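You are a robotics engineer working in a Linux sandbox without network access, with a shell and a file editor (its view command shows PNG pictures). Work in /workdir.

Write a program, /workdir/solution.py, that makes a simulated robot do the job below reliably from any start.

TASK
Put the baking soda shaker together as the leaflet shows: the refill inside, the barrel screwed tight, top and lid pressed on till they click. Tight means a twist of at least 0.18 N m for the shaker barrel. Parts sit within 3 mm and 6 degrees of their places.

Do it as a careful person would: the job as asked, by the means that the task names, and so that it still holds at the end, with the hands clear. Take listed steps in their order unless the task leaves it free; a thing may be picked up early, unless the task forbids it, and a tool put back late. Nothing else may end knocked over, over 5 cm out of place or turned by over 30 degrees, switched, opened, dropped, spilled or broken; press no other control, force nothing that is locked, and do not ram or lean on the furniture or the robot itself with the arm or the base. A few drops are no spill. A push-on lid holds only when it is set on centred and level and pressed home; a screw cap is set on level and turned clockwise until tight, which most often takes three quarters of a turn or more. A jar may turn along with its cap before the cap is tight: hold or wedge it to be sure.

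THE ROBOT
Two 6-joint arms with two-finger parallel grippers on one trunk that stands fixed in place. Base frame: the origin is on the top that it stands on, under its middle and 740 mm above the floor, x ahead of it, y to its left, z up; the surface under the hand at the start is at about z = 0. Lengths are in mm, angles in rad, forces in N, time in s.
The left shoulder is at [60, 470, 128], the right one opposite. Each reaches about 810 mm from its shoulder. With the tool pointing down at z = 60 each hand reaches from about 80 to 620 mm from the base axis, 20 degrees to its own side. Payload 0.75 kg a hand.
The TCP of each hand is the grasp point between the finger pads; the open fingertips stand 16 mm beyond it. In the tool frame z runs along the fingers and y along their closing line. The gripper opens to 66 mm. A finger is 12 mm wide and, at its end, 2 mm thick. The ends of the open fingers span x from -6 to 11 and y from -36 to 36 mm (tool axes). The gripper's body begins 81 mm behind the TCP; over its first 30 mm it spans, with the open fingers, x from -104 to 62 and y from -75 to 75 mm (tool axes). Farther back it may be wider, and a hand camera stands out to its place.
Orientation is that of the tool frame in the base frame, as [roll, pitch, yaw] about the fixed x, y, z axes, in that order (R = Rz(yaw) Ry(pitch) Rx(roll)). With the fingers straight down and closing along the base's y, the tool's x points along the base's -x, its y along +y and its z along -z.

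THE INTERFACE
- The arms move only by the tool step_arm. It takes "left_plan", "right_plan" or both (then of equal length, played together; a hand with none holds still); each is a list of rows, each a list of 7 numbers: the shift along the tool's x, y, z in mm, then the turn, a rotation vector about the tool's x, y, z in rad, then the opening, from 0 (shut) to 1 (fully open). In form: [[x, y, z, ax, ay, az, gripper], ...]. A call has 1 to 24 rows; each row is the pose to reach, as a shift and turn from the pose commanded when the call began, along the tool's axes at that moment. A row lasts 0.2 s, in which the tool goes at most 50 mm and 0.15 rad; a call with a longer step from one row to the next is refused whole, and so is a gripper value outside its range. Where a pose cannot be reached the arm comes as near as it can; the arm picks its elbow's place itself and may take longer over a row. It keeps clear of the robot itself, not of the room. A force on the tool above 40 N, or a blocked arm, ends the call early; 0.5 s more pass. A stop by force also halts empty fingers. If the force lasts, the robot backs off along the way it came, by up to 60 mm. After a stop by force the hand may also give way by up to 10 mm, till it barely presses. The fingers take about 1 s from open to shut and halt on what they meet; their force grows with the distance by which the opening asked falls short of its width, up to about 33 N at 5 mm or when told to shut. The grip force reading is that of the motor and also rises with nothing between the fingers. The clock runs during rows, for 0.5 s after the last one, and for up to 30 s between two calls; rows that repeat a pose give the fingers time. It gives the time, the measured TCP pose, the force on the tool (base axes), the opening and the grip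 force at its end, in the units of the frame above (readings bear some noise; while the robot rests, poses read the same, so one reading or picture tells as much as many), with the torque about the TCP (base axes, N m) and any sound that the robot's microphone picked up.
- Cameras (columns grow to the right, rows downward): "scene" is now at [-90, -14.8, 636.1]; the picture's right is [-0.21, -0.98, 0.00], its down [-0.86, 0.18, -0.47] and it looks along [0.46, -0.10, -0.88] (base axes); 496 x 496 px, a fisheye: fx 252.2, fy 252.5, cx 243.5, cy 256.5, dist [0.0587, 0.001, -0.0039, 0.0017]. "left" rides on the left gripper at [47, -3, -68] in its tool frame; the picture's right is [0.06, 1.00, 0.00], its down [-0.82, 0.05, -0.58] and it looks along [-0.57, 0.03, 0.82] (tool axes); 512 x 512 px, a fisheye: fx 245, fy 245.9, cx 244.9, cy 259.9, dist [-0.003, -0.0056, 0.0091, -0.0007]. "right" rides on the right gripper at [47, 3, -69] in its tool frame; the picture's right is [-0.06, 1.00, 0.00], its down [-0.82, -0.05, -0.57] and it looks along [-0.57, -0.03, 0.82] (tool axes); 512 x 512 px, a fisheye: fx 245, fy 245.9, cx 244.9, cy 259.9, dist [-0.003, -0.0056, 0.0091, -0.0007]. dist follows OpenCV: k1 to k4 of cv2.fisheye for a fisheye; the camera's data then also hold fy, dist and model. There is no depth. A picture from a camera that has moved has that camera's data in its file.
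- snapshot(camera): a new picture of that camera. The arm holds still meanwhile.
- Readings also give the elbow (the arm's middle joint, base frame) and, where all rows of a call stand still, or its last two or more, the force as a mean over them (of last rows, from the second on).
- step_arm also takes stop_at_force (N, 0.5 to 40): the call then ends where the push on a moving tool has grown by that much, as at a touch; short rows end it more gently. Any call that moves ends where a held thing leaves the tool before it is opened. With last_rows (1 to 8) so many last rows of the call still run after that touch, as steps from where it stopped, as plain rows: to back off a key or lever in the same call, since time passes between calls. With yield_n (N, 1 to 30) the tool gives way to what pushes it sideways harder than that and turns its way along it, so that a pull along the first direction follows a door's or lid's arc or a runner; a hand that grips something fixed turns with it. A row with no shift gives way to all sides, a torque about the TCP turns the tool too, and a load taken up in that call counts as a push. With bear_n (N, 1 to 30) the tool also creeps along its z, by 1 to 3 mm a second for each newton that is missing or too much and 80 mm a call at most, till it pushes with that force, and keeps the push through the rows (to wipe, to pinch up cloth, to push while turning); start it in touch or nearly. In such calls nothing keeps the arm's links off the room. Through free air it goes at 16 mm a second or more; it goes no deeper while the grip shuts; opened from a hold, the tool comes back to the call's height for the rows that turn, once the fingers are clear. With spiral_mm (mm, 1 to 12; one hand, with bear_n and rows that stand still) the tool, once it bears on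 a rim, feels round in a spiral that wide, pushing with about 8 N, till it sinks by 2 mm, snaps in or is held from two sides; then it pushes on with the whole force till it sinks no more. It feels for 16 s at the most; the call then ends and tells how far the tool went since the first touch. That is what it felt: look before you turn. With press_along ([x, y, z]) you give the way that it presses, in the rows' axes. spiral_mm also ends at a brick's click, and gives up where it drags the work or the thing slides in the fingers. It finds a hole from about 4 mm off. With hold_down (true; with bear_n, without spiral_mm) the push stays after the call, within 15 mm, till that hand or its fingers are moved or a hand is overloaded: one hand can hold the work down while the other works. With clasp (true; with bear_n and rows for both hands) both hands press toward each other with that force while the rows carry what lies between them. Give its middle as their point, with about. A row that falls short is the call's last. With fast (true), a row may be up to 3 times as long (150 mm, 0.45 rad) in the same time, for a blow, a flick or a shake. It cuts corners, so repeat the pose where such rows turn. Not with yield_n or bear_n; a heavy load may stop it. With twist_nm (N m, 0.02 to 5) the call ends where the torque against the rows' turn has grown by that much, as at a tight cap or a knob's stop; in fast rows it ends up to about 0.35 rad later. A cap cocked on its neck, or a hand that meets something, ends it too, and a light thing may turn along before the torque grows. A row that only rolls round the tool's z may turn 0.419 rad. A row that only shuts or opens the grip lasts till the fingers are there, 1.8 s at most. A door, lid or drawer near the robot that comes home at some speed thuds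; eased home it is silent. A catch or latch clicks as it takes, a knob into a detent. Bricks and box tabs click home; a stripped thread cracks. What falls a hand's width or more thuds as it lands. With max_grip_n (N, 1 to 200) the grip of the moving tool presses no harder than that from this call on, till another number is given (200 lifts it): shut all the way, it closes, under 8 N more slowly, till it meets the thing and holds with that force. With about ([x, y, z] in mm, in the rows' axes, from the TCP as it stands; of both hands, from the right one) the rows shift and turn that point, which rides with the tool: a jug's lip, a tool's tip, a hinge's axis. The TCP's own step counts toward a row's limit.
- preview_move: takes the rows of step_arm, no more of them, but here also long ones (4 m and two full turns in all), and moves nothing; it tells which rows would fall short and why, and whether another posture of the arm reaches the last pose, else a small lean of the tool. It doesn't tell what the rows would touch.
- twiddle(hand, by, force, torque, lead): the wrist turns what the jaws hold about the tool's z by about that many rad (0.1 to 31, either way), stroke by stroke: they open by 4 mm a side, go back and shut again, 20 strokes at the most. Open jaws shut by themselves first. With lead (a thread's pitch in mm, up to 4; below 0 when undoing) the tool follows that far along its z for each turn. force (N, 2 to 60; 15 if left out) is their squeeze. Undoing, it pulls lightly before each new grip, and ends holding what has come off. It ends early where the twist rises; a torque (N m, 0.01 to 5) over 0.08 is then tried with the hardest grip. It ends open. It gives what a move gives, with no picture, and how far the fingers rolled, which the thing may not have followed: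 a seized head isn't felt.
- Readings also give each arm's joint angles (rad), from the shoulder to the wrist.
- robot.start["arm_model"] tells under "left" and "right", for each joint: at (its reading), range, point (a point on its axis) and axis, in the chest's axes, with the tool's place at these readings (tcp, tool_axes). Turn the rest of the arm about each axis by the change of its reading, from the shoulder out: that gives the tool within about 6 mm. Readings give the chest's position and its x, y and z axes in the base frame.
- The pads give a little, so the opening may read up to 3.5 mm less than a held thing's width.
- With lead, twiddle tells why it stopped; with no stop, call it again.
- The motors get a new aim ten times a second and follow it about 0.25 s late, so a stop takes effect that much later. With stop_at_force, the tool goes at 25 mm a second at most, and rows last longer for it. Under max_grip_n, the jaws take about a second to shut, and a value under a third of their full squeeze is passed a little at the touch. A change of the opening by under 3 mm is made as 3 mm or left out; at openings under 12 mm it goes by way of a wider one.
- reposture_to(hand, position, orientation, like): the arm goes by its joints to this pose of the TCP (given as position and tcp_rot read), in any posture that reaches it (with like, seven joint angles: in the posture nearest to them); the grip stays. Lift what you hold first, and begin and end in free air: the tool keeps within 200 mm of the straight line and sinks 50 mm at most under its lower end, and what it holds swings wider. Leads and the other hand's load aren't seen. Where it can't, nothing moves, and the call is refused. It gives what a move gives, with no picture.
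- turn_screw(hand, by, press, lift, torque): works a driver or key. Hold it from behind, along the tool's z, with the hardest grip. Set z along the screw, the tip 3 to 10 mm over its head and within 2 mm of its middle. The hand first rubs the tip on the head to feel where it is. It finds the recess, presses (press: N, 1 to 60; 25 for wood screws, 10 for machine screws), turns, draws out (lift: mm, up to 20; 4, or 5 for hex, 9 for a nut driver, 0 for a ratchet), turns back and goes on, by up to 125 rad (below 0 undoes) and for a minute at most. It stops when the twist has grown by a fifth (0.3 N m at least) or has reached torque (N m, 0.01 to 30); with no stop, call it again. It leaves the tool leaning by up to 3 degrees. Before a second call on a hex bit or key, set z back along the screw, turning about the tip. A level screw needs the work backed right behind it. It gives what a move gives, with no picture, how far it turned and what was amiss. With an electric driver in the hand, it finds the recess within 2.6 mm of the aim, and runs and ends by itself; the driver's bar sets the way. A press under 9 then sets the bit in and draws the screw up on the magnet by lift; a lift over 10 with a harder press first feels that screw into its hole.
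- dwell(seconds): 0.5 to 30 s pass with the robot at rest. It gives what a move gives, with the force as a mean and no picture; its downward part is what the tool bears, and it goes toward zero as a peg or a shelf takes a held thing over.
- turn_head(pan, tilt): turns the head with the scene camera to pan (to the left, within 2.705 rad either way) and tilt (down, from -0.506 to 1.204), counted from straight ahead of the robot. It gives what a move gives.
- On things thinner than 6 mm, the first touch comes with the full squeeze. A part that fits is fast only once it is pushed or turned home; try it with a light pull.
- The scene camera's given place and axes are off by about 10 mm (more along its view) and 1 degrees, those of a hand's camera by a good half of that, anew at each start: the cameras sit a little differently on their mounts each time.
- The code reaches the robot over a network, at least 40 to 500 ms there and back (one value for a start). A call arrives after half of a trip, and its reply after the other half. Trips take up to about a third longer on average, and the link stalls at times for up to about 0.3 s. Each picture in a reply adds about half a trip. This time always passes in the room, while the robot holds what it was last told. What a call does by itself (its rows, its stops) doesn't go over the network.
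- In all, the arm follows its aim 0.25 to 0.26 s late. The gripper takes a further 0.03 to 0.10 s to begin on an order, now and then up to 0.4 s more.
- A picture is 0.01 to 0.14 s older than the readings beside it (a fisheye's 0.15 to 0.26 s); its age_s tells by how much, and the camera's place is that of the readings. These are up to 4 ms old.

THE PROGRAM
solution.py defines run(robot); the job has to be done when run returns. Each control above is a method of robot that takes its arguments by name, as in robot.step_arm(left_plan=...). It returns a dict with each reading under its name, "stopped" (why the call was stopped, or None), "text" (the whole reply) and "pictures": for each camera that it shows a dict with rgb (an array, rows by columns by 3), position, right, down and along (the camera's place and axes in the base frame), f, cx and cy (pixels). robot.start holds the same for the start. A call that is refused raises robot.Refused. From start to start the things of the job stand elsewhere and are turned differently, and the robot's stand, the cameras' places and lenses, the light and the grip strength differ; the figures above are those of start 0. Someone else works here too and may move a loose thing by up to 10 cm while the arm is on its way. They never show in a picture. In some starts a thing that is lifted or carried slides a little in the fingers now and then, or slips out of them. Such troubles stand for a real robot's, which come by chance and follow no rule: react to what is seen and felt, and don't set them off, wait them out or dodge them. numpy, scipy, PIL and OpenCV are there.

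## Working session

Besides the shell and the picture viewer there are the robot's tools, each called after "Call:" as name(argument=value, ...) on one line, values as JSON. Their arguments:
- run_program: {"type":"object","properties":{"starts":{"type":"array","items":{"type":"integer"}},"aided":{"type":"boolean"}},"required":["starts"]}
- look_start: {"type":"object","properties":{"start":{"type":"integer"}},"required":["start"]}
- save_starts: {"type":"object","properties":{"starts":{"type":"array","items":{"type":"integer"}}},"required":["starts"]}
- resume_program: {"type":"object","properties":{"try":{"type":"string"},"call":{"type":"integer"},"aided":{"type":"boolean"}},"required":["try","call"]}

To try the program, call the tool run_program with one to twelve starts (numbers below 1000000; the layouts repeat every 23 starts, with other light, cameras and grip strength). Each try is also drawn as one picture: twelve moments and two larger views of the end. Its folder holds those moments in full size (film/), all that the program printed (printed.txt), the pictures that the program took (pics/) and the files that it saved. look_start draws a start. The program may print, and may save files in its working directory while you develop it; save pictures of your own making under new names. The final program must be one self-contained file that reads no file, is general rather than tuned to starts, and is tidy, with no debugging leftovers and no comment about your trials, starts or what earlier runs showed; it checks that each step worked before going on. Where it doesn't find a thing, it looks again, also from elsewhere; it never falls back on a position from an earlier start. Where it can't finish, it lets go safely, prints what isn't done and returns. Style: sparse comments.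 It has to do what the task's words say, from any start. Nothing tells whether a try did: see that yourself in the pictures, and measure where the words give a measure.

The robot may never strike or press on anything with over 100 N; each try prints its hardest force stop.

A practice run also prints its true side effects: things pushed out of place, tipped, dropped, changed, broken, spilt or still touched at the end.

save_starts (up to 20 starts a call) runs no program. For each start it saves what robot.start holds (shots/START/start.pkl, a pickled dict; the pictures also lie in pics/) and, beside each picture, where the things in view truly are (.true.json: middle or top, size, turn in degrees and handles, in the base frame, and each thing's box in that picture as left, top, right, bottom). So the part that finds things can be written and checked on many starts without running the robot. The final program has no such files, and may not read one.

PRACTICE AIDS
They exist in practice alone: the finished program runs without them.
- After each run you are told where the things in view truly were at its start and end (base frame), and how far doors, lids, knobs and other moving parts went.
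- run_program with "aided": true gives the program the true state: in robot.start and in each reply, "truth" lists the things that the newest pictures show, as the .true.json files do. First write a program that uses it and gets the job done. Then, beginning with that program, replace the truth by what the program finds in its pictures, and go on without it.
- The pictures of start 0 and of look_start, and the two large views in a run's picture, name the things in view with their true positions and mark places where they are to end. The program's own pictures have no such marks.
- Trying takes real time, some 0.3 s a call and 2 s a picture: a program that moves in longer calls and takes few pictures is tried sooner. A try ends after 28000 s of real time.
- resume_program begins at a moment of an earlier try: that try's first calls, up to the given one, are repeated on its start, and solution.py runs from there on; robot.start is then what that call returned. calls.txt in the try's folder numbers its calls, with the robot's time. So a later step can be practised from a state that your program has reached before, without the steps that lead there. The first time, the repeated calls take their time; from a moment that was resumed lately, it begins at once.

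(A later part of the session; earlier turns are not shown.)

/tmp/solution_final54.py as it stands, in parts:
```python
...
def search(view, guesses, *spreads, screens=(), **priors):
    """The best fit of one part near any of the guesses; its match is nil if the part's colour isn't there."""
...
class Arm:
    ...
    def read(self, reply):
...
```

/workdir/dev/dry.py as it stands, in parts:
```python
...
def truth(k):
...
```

```bash
cd /workdir
for d in runs/055_start*; do echo "== $d: [$(cat $d/printed.txt)] $(grep turn_head $d/calls.txt | awk '{printf "%s(%ss) ", $1, $2}')"; done
cat > /tmp/m.py <<'E'
import glob,cv2,numpy as np,os,sys
# the pictures before each extra survey
rows=[]
for d in sorted(glob.glob('/workdir/runs/05[45]_start*')):
    calls=[l.split() for l in open(d+'/calls.txt')]
    heads=[int(c[0]) for c in calls if c[-1]=='turn_head']
    pics=sorted((int(os.path.basename(f).split('_')[0]),f) for f in glob.glob(d+'/pics/*.png'))
    for h in heads[1:]:
        if h==heads[1] and len(heads)==2: continue
        fs=[f for n,f in pics if n<h][-4:]+[f for n,f in pics if n>h][:1]
        ims=[]
        for f in fs:
            im=cv2.resize(cv2.imread(f),(320,320),interpolation=cv2.INTER_AREA); im=(255*(im/255.)**0.8).astype(np.uint8)
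            cv2.putText(im,d[-3:]+' '+os.path.basename(f)[:-4],(4,16),0,0.55,(0,255,255),2); ims.append(im)
        if h!=heads[1]: rows.append(np.hstack(ims))
print(len(rows))
for k in range(0,len(rows),5): cv2.imwrite(f'/tmp/m{k//5}.png',np.vstack(rows[k:k+5]))
E
python3 /tmp/m.py
```

```text
== runs/055_start128: [] 6(6.6s) 60(76.7s) 
== runs/055_start129: [] 6(7.4s) 64(95.2s) 
== runs/055_start130: [] 6(7.2s) 56(73.1s) 
== runs/055_start131: [] 6(6.6s) 35(40.6s) 260(354.1s) 
== runs/055_start132: [] 6(6.9s) 33(43.1s) 
== runs/055_start133: [] 6(7.2s) 16(24.8s) 43(63.2s) 
== runs/055_start134: [] 6(6.5s) 59(68.6s) 
== runs/055_start135: [] 6(7.2s) 53(74.9s) 210(311.4s) 
== runs/055_start136: [] 6(6.6s) 59(87.0s) 
== runs/055_start137: [] 6(5.9s) 55(63.2s) 
== runs/055_start138: [] 6(6.5s) 41(61.4s) 67(100.2s) 
12
```

View /tmp/m0.png

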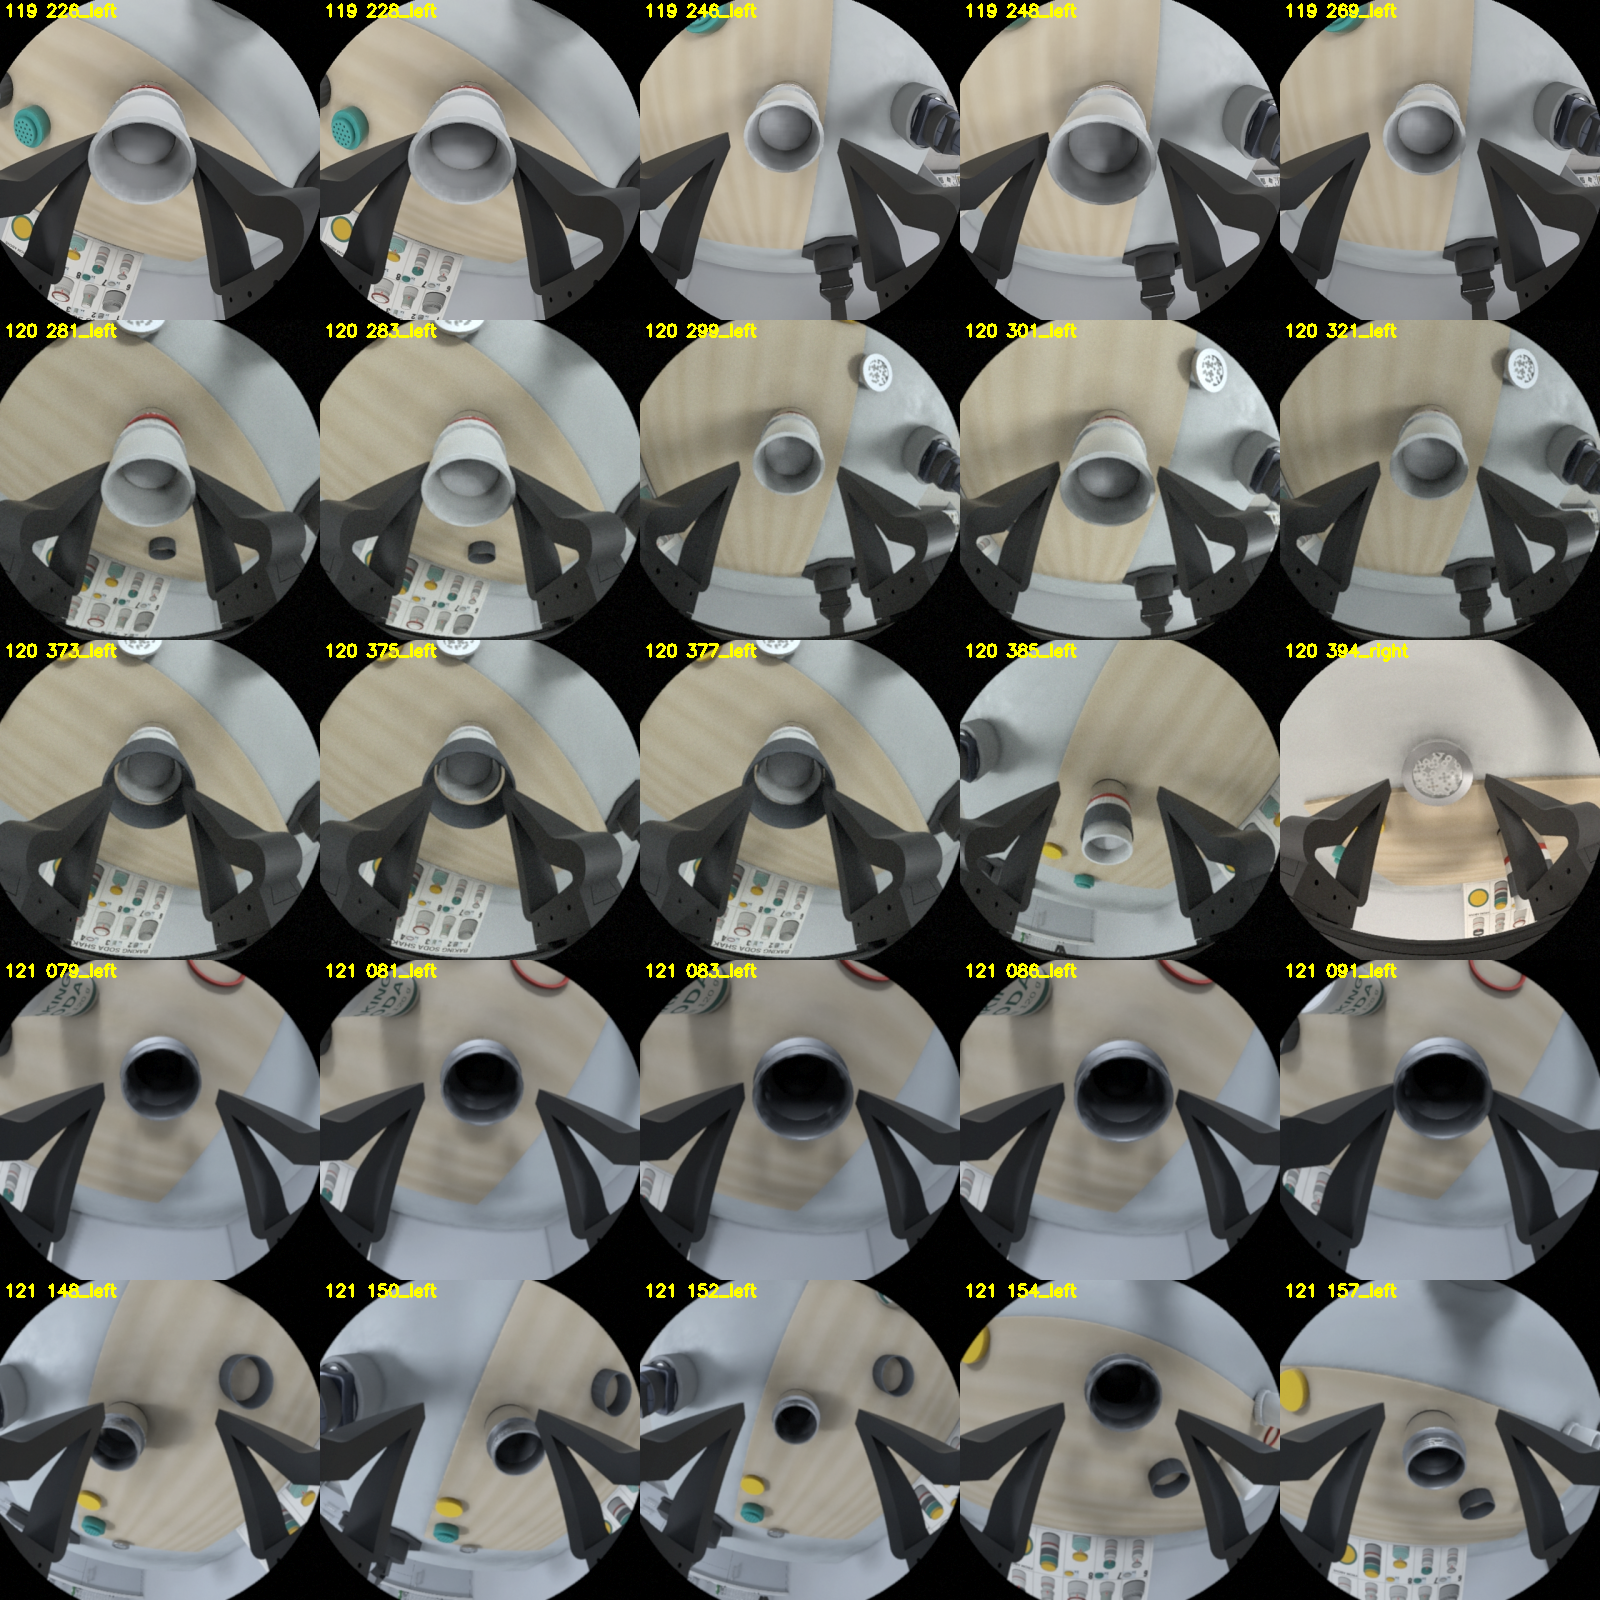

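```bash
cd /workdir && sed -n 244,272p runs/054_start119/calls.txt | tr '\n' ';'; echo; ls runs/054_start119/pics | grep png | tr '\n' ' '; echo; grep -n turn_head runs/054_start119/calls.txt; ls runs/054_start121/pics | grep scene | tr '\n' ' '; grep -n turn_head runs/054_start121/calls.txt; for d in runs/05[45]_start*; do echo "$d $(ls $d/pics | grep scene.png | tr '\n' ' ')"; done
```

```text
244 356.7 s step_arm;245 357.9 s step_arm;246 359.8 s step_arm;247 361.6 s step_arm;248 362.7 s step_arm;249 362.9 s snapshot;250 367.6 s step_arm;251 368.5 s step_arm;252 369.4 s reposture_to;253 372.0 s step_arm;254 372.8 s step_arm;255 373.0 s snapshot;256 374.5 s step_arm;257 377.0 s step_arm;258 377.9 s step_arm;259 378.8 s reposture_to;260 380.4 s turn_head;261 380.6 s snapshot;262 383.9 s step_arm;263 384.7 s step_arm;264 384.9 s snapshot;265 386.6 s step_arm;266 386.8 s snapshot;267 388.1 s step_arm;268 388.4 s snapshot;269 389.8 s step_arm;270 390.0 s snapshot;271 391.4 s step_arm;272 392.2 s step_arm;
000_left.png 000_right.png 000_scene.png 002_left.png 004_right.png 008_scene.png 012_left.png 015_left.png 018_left.png 021_left.png 023_left.png 028_left.png 032_left.png 044_scene.png 050_right.png 052_right.png 055_right.png 057_right.png 059_right.png 062_right.png 064_right.png 067_right.png 069_right.png 078_left.png 080_left.png 083_left.png 085_left.png 087_left.png 090_left.png 092_left.png 095_left.png 097_left.png 102_left.png 104_left.png 106_left.png 108_left.png 113_left.png 118_left.png 121_left.png 124_left.png 134_left.png 137_left.png 139_left.png 143_left.png 145_left.png 149_left.png 154_left.png 157_left.png 159_left.png 161_left.png 164_left.png 171_left.png 173_left.png 176_left.png 191_left.png 195_left.png 198_left.png 200_left.png 203_left.png 206_left.png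 210_left.png 214_left.png 218_left.png 220_left.png 222_left.png 224_left.png 226_left.png 228_left.png 246_left.png 248_left.png 269_left.png 271_left.png 285_left.png 291_right.png 298_scene.png 301_right.png 303_right.png 305_right.png 307_right.png 311_right.png 316_right.png 319_right.png 321_right.png 328_right.png 332_right.png 334_right.png 336_right.png 338_right.png 342_right.png 346_right.png 350_right.png 352_right.png 354_right.png 361_right.png 364_right.png 366_right.png 370_right.png 372_right.png 376_right.png 380_right.png 383_right.png 385_right.png 387_right.png 403_right.png 407_right.png 410_right.png 413_right.png 416_right.png 418_right.png 420_right.png 422_right.png 426_right.png 431_right.png 434_right.png 436_right.png 438_right.png 454_right.png 
6:6 6.9 s turn_head
36:36 46.2 s turn_head
260:260 380.4 s turn_head
000_scene.json 000_scene.png 008_scene.json 008_scene.png 064_scene.json 064_scene.png 107_scene.json 107_scene.png 181_scene.json 181_scene.png 6:6 6.6 s turn_head
53:53 61.8 s turn_head
89:89 139.3 s turn_head
155:155 232.0 s turn_head
runs/054_start116 000_scene.png 008_scene.png 070_scene.png 
runs/054_start117 000_scene.png 008_scene.png 068_scene.png 
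runs/054_start118 000_scene.png 008_scene.png 038_scene.png 
runs/054_start119 000_scene.png 008_scene.png 044_scene.png 298_scene.png 
runs/054_start120 000_scene.png 008_scene.png 075_scene.png 349_scene.png 439_scene.png 
runs/054_start121 000_scene.png 008_scene.png 064_scene.png 107_scene.png 181_scene.png 
runs/054_start122 000_scene.png 008_scene.png 072_scene.png 102_scene.png 136_scene.png 
runs/054_start123 000_scene.png 008_scene.png 040_scene.png 
runs/054_start124 000_scene.png 008_scene.png 109_scene.png 398_scene.png 
runs/054_start125 000_scene.png 008_scene.png 046_scene.png 
runs/054_start126 000_scene.png 008_scene.png 046_scene.png 
runs/054_start127 000_scene.png 008_scene.png 077_scene.png 
runs/055_start128 000_scene.png 008_scene.png 073_scene.png 
runs/055_start129 000_scene.png 008_scene.png 079_scene.png 
runs/055_start130 000_scene.png 008_scene.png 069_scene.png 
runs/055_start131 000_scene.png 008_scene.png 042_scene.png 297_scene.png 
runs/055_start132 000_scene.png 008_scene.png 041_scene.png 
runs/055_start133 000_scene.png 008_scene.png 020_scene.png 053_scene.png 
runs/055_start134 000_scene.png 008_scene.png 071_scene.png 
runs/055_start135 000_scene.png 008_scene.png 066_scene.png 245_scene.png 
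runs/055_start136 000_scene.png 008_scene.png 074_scene.png 
runs/055_start137 000_scene.png 008_scene.png 066_scene.png 
runs/055_start138 000_scene.png 008_scene.png 052_scene.png 084_scene.png 
```

```bash
cd /workdir && cat > /tmp/m.py <<'E'
import glob,cv2,numpy as np,os,sys
rows=[]
for d in sorted(glob.glob('/workdir/runs/05[45]_start*')):
    pics=sorted((int(os.path.basename(f).split('_')[0]),f) for f in glob.glob(d+'/pics/*.png'))
    heads=[n for n,f in pics if 'scene' in f][2:]
    if len(heads)==1: continue
    for h in heads:
        fs=[f for n,f in pics if n<h][-3:]+[f for n,f in pics if n>=h][:2]
        ims=[]
        for f in fs:
            im=cv2.resize(cv2.imread(f),(320,320),interpolation=cv2.INTER_AREA); im=(255*(im/255.)**0.8).astype(np.uint8)
            cv2.putText(im,d[-3:]+' '+os.path.basename(f)[:-4],(4,16),0,0.55,(0,255,255),2); ims.append(im)
        if h!=heads[0] or d[-3:] in('121','122','133','138'): rows.append(np.hstack(ims))
print(len(rows))
for k in range(0,len(rows),6): cv2.imwrite(f'/tmp/m{k//6}.png',np.vstack(rows[k:k+6]))
E
python3 /tmp/m.py
```

```text
16
```

View /tmp/m0.png

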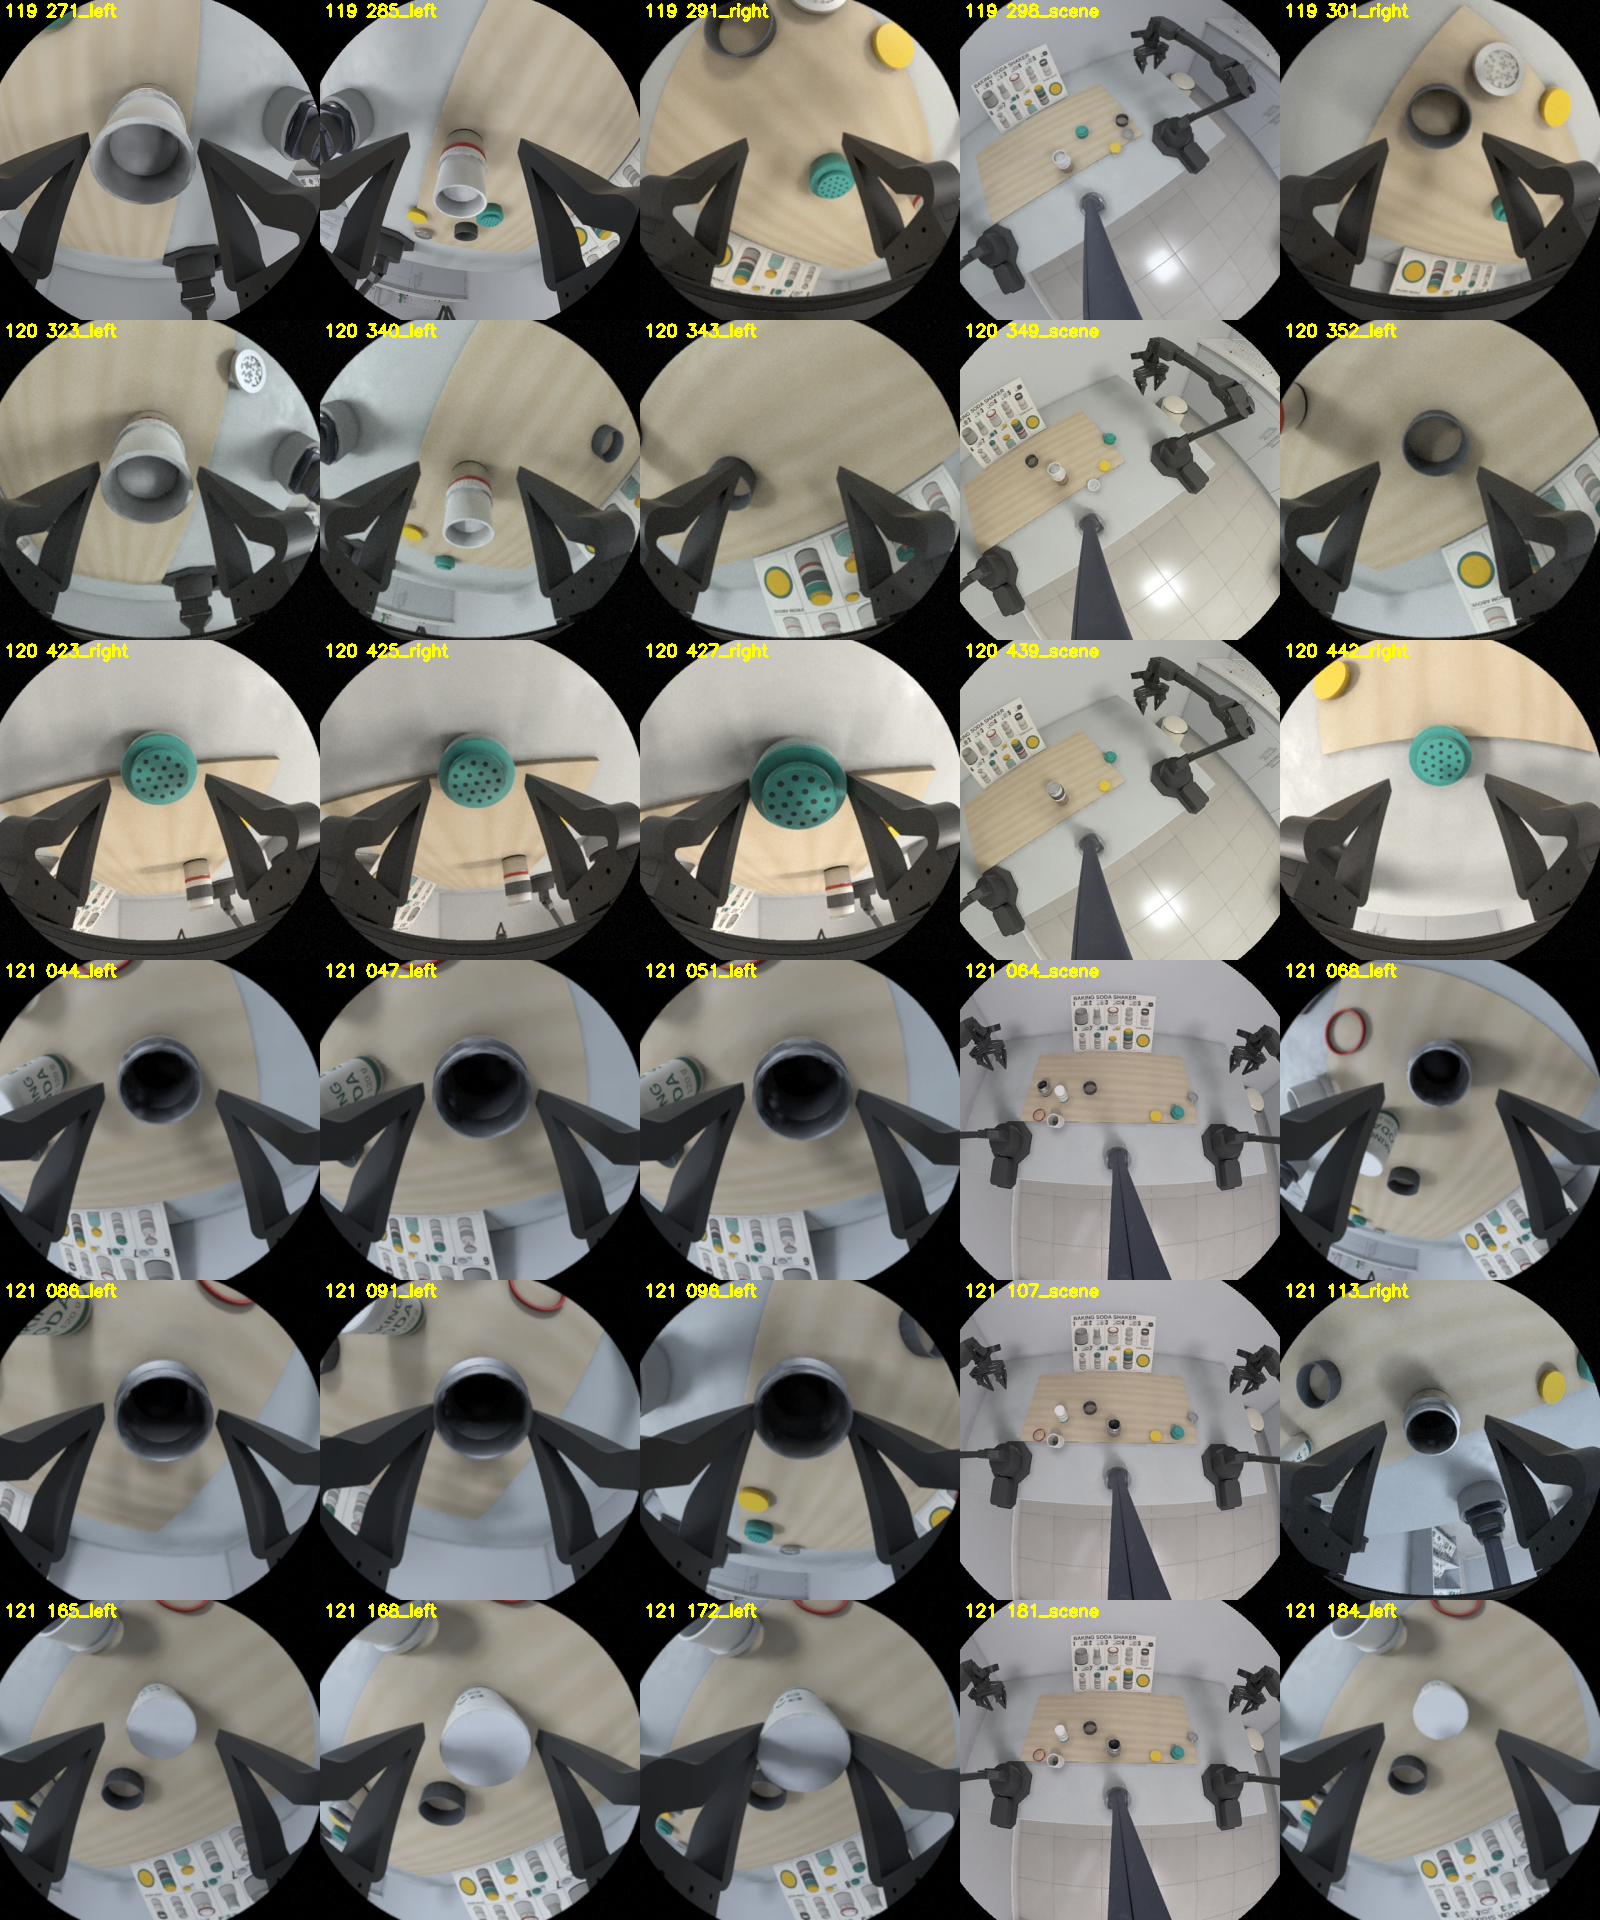

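View /tmp/m1.png

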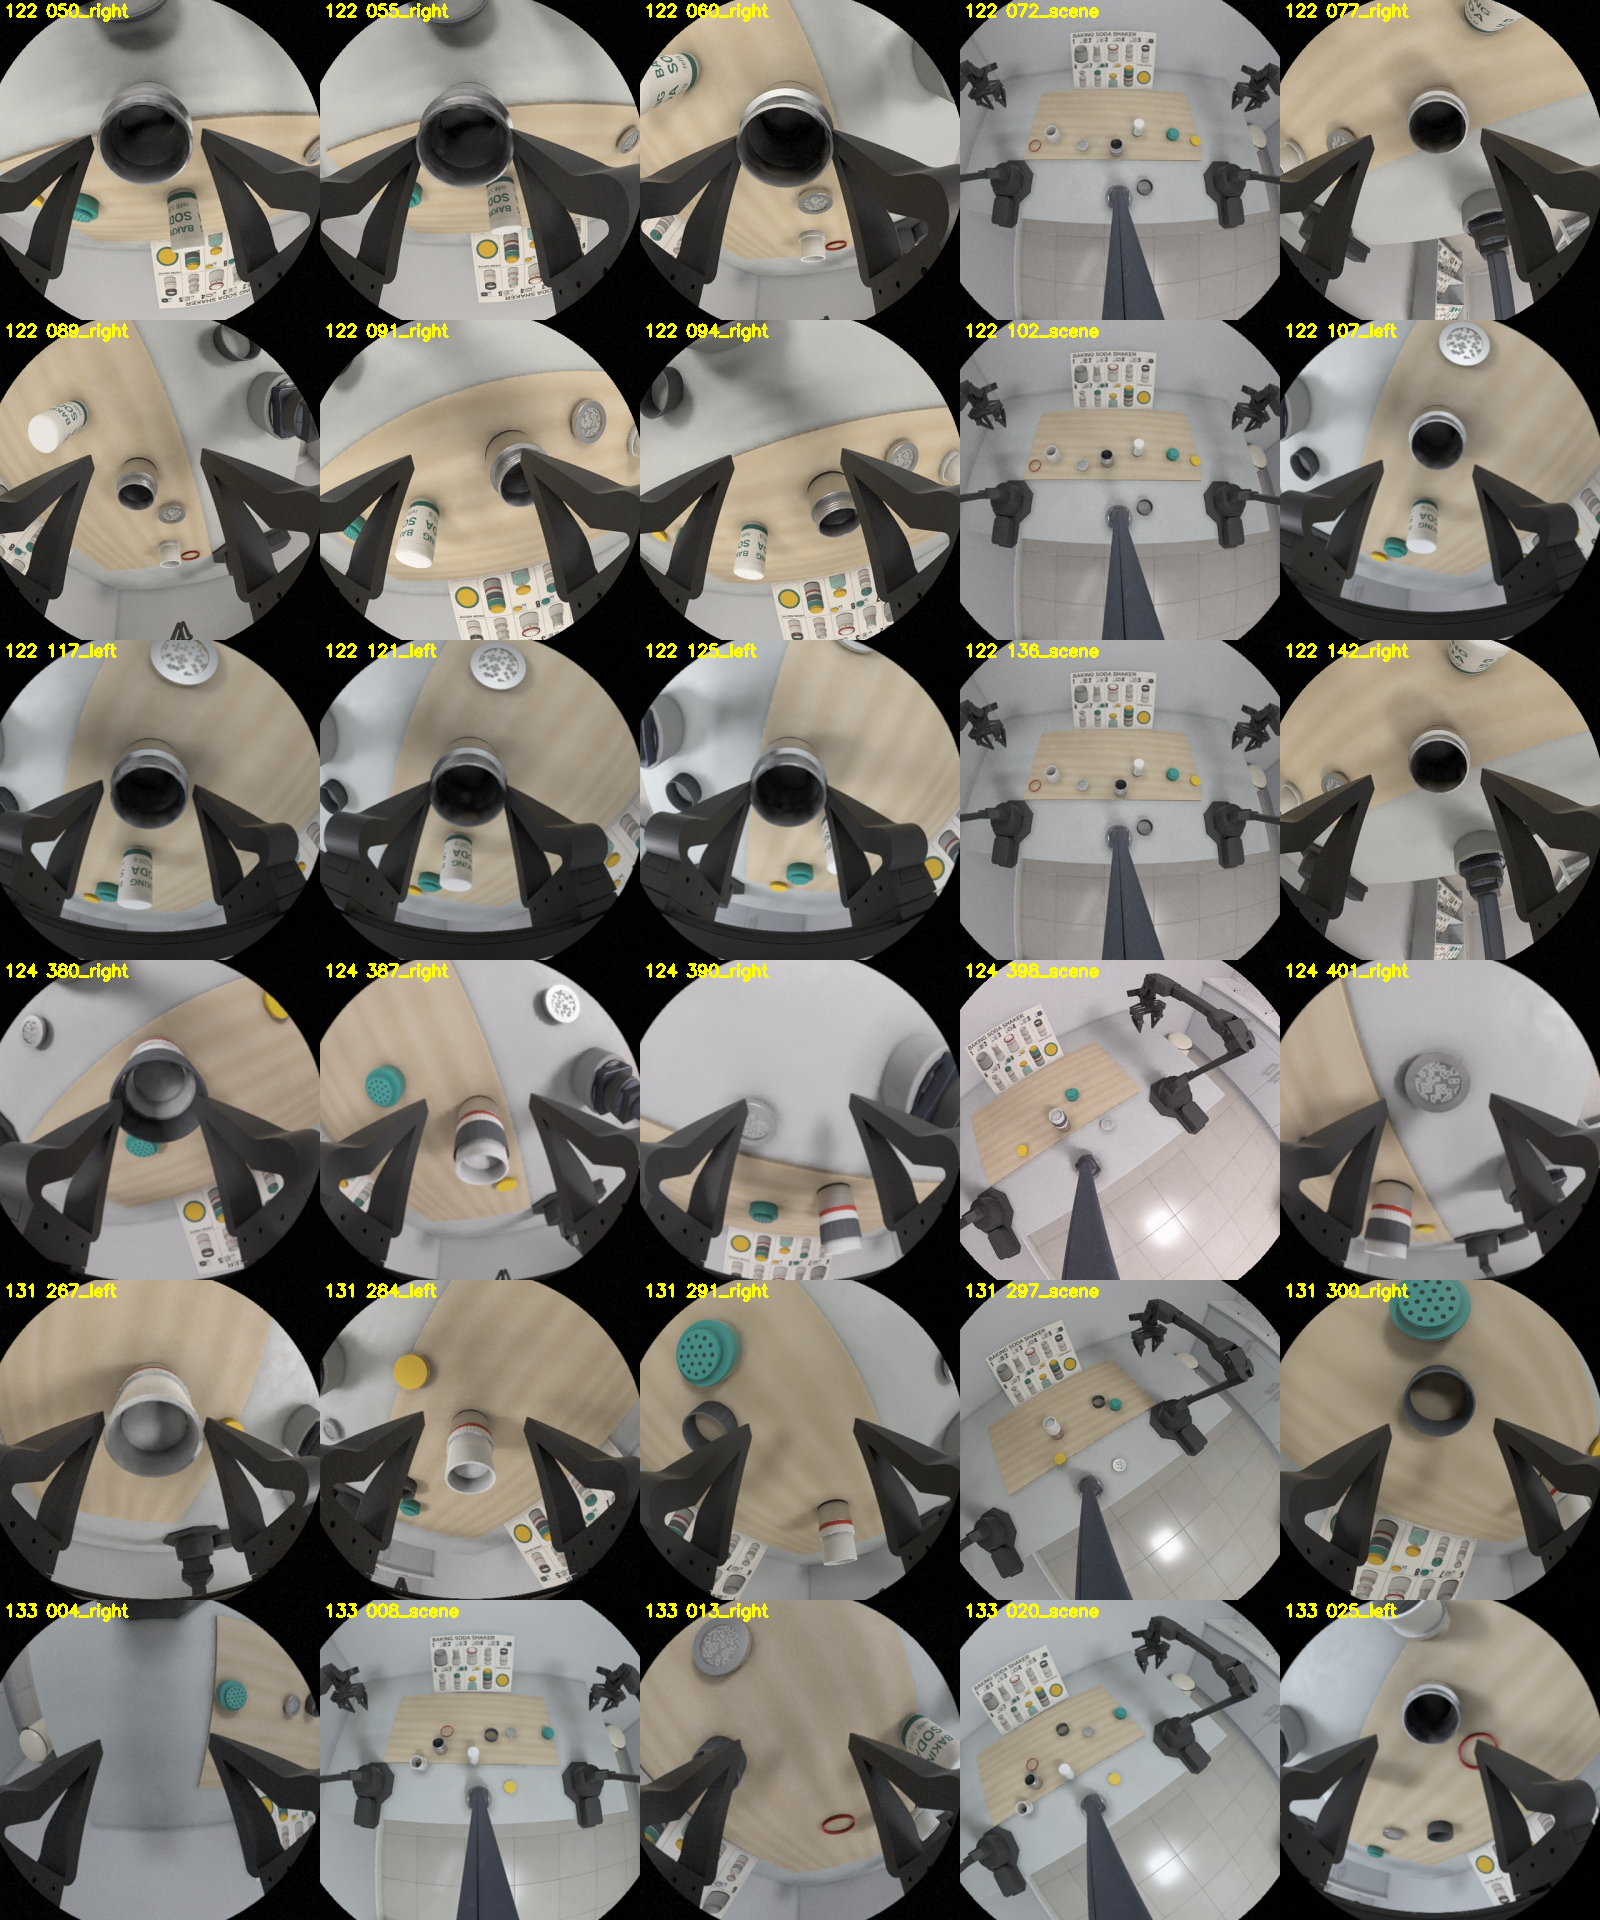

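View /tmp/m2.png

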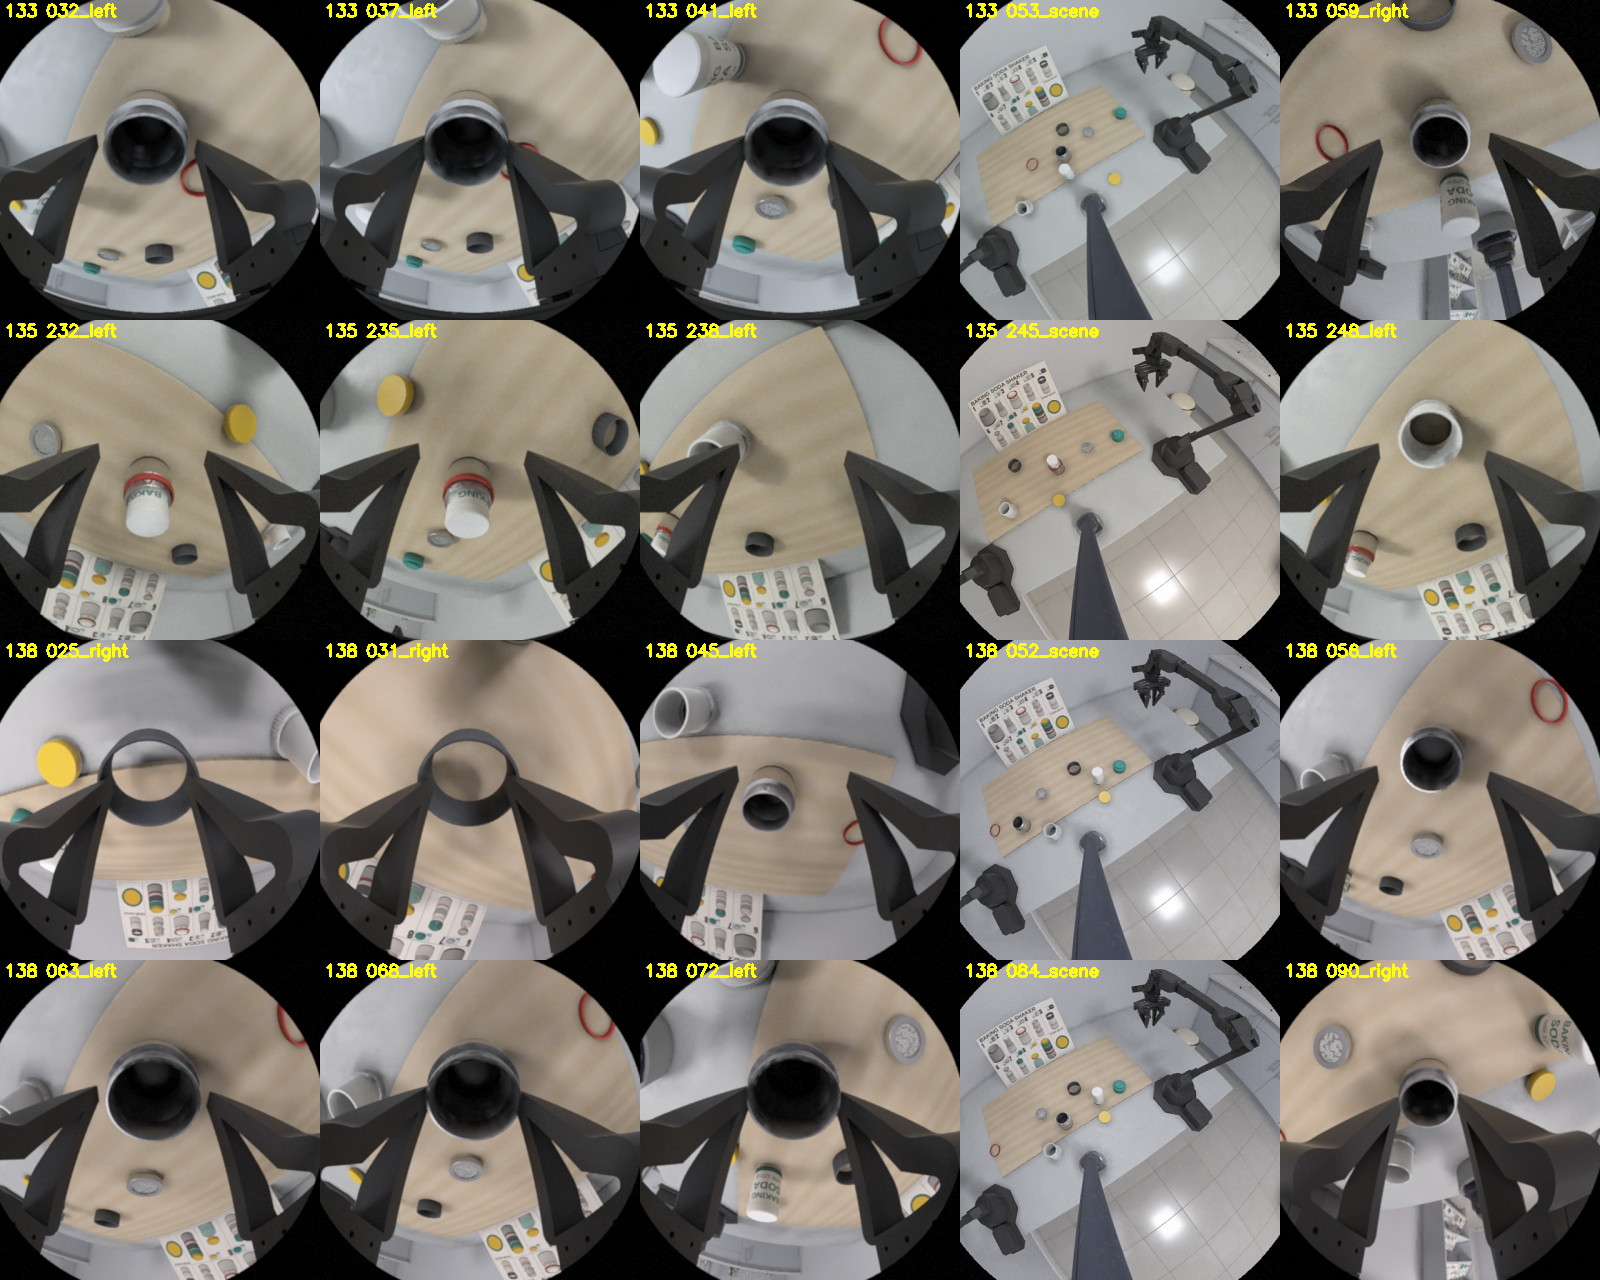

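```bash
cd /workdir && python3 - <<'E'
import glob,re,numpy as np
for d in sorted(glob.glob('runs/05[23]_start*')):
    L=open(d+'/say.txt').read().split('\n')
    T=[]; 
    for i,l in enumerate(L):
        m=re.search(r'screw .*? T \[(.*?)\]',l)
        if m: T.append((float(m.group(1).split(',')[2]), 'torque grew' in L[i-1], l))
    if not T: continue
    free=np.median([t[0] for t in T[:-1]])
    print(d[5:],'n',len(T),'free',free,'last',[t[0] for t in T[-3:]],'grew',T[-1][1],'rise',round(T[-1][0]-free,2))
E
grep -h "torque grew" runs/053_start69/say.txt | cut -c1-300; grep -h " screw " runs/053_start69/say.txt | tail -4 | cut -c1-260
```

```text
052_start104 n 12 free 0.05 last [0.05, 0.1, -0.02] grew True rise -0.07
052_start105 n 12 free 0.02 last [0.03, 0.02, -0.1] grew True rise -0.12
052_start106 n 12 free 0.05 last [0.03, 0.07, -0.05] grew True rise -0.1
052_start107 n 12 free 0.05 last [0.04, 0.05, -0.1] grew True rise -0.15
052_start108 n 12 free 0.04 last [0.02, 0.07, -0.1] grew True rise -0.14
052_start109 n 12 free 0.04 last [0.04, 0.05, -0.1] grew True rise -0.14
052_start110 n 12 free 0.05 last [0.09, 0.07, -0.05] grew True rise -0.1
052_start111 n 12 free 0.06 last [0.02, 0.11, -0.11] grew True rise -0.17
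052_start112 n 12 free 0.05 last [0.05, 0.28, 0.4] grew False rise 0.35
052_start114 n 12 free 0.05 last [0.06, 0.08, -0.03] grew True rise -0.08
052_start115 n 12 free 0.05 last [0.09, 0.11, -0.05] grew True rise -0.1
053_start113 n 12 free 0.03 last [0.04, 0.03, -0.08] grew True rise -0.11
053_start69 n 14 free 0.09 last [0.31, 0.45, -0.01] grew True rise -0.1
053_start70 n 12 free 0.05 last [0.05, 0.04, -0.03] grew True rise -0.08
053_start71 n 12 free 0.05 last [0.05, 0.02, -0.05] grew True rise -0.1
053_start72 n 12 free 0.03 last [0.01, 0.24, -0.01] grew True rise -0.04
053_start73 n 12 free 0.05 last [0.06, 0.03, -0.15] grew True rise -0.2
053_start74 n 12 free 0.05 last [0.03, 0.12, -0.07] grew True rise -0.12
053_start75 n 12 free 0.07 last [0.08, 0.29, 0.42] grew False rise 0.35
053_start76 n 12 free 0.07 last [0.08, 0.09, -0.08] grew True rise -0.15
053_start77 n 12 free 0.05 last [0.12, 0.05, -0.03] grew True rise -0.08
053_start78 n 12 free 0.04 last [0.02, 0.03, -0.12] grew True rise -0.16
053_start79 n 12 free 0.04 last [0.01, 0.12, -0.06] grew True rise -0.1
[338 477s v87]   < step_arm ['stopped in row 2 (left hand): the torque grew by the amount asked; the commanded pose is now the measured one']
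[317 439s v84]   screw 0.35 level 47.91 tilt [-0.1  0.2] F [-1.2  1.8 17.8] T [-0.35, 0.15, 0.26]  R(0,0,48.0 t0) T(213,10,86 t0 y-8) T(213,10,38 t0 y27)
[318 443s v84]   screw -0.89 level 46.85 tilt [0. 1.] F [-0.1  5.9 18.6] T [-0.2, -0.35, 0.31]  R(0,-1,48.0 t0) T(220,15,86 t0 y-75) T(220,16,38 t0 y-37)
[319 446s v84]   screw -2.1 level 46.74 tilt [ 0.4 -0.1] F [ 2.8 -0.2 16.9] T [-0.45, 0.0, 0.45]  R(0,0,48.0 t0) T(228,13,86 t0 y-143) T(228,13,38 t0 y-105)
[338 477s v87]   screw 2.83 level 47.58 tilt [-0.1  0.1] F [-2.7  6.5 -1.8] T [-0.21, -0.03, -0.01]  R(0,0,48.0 t0) T(227,13,86 t0 y-144) T(227,13,38 t0 y-104)
```

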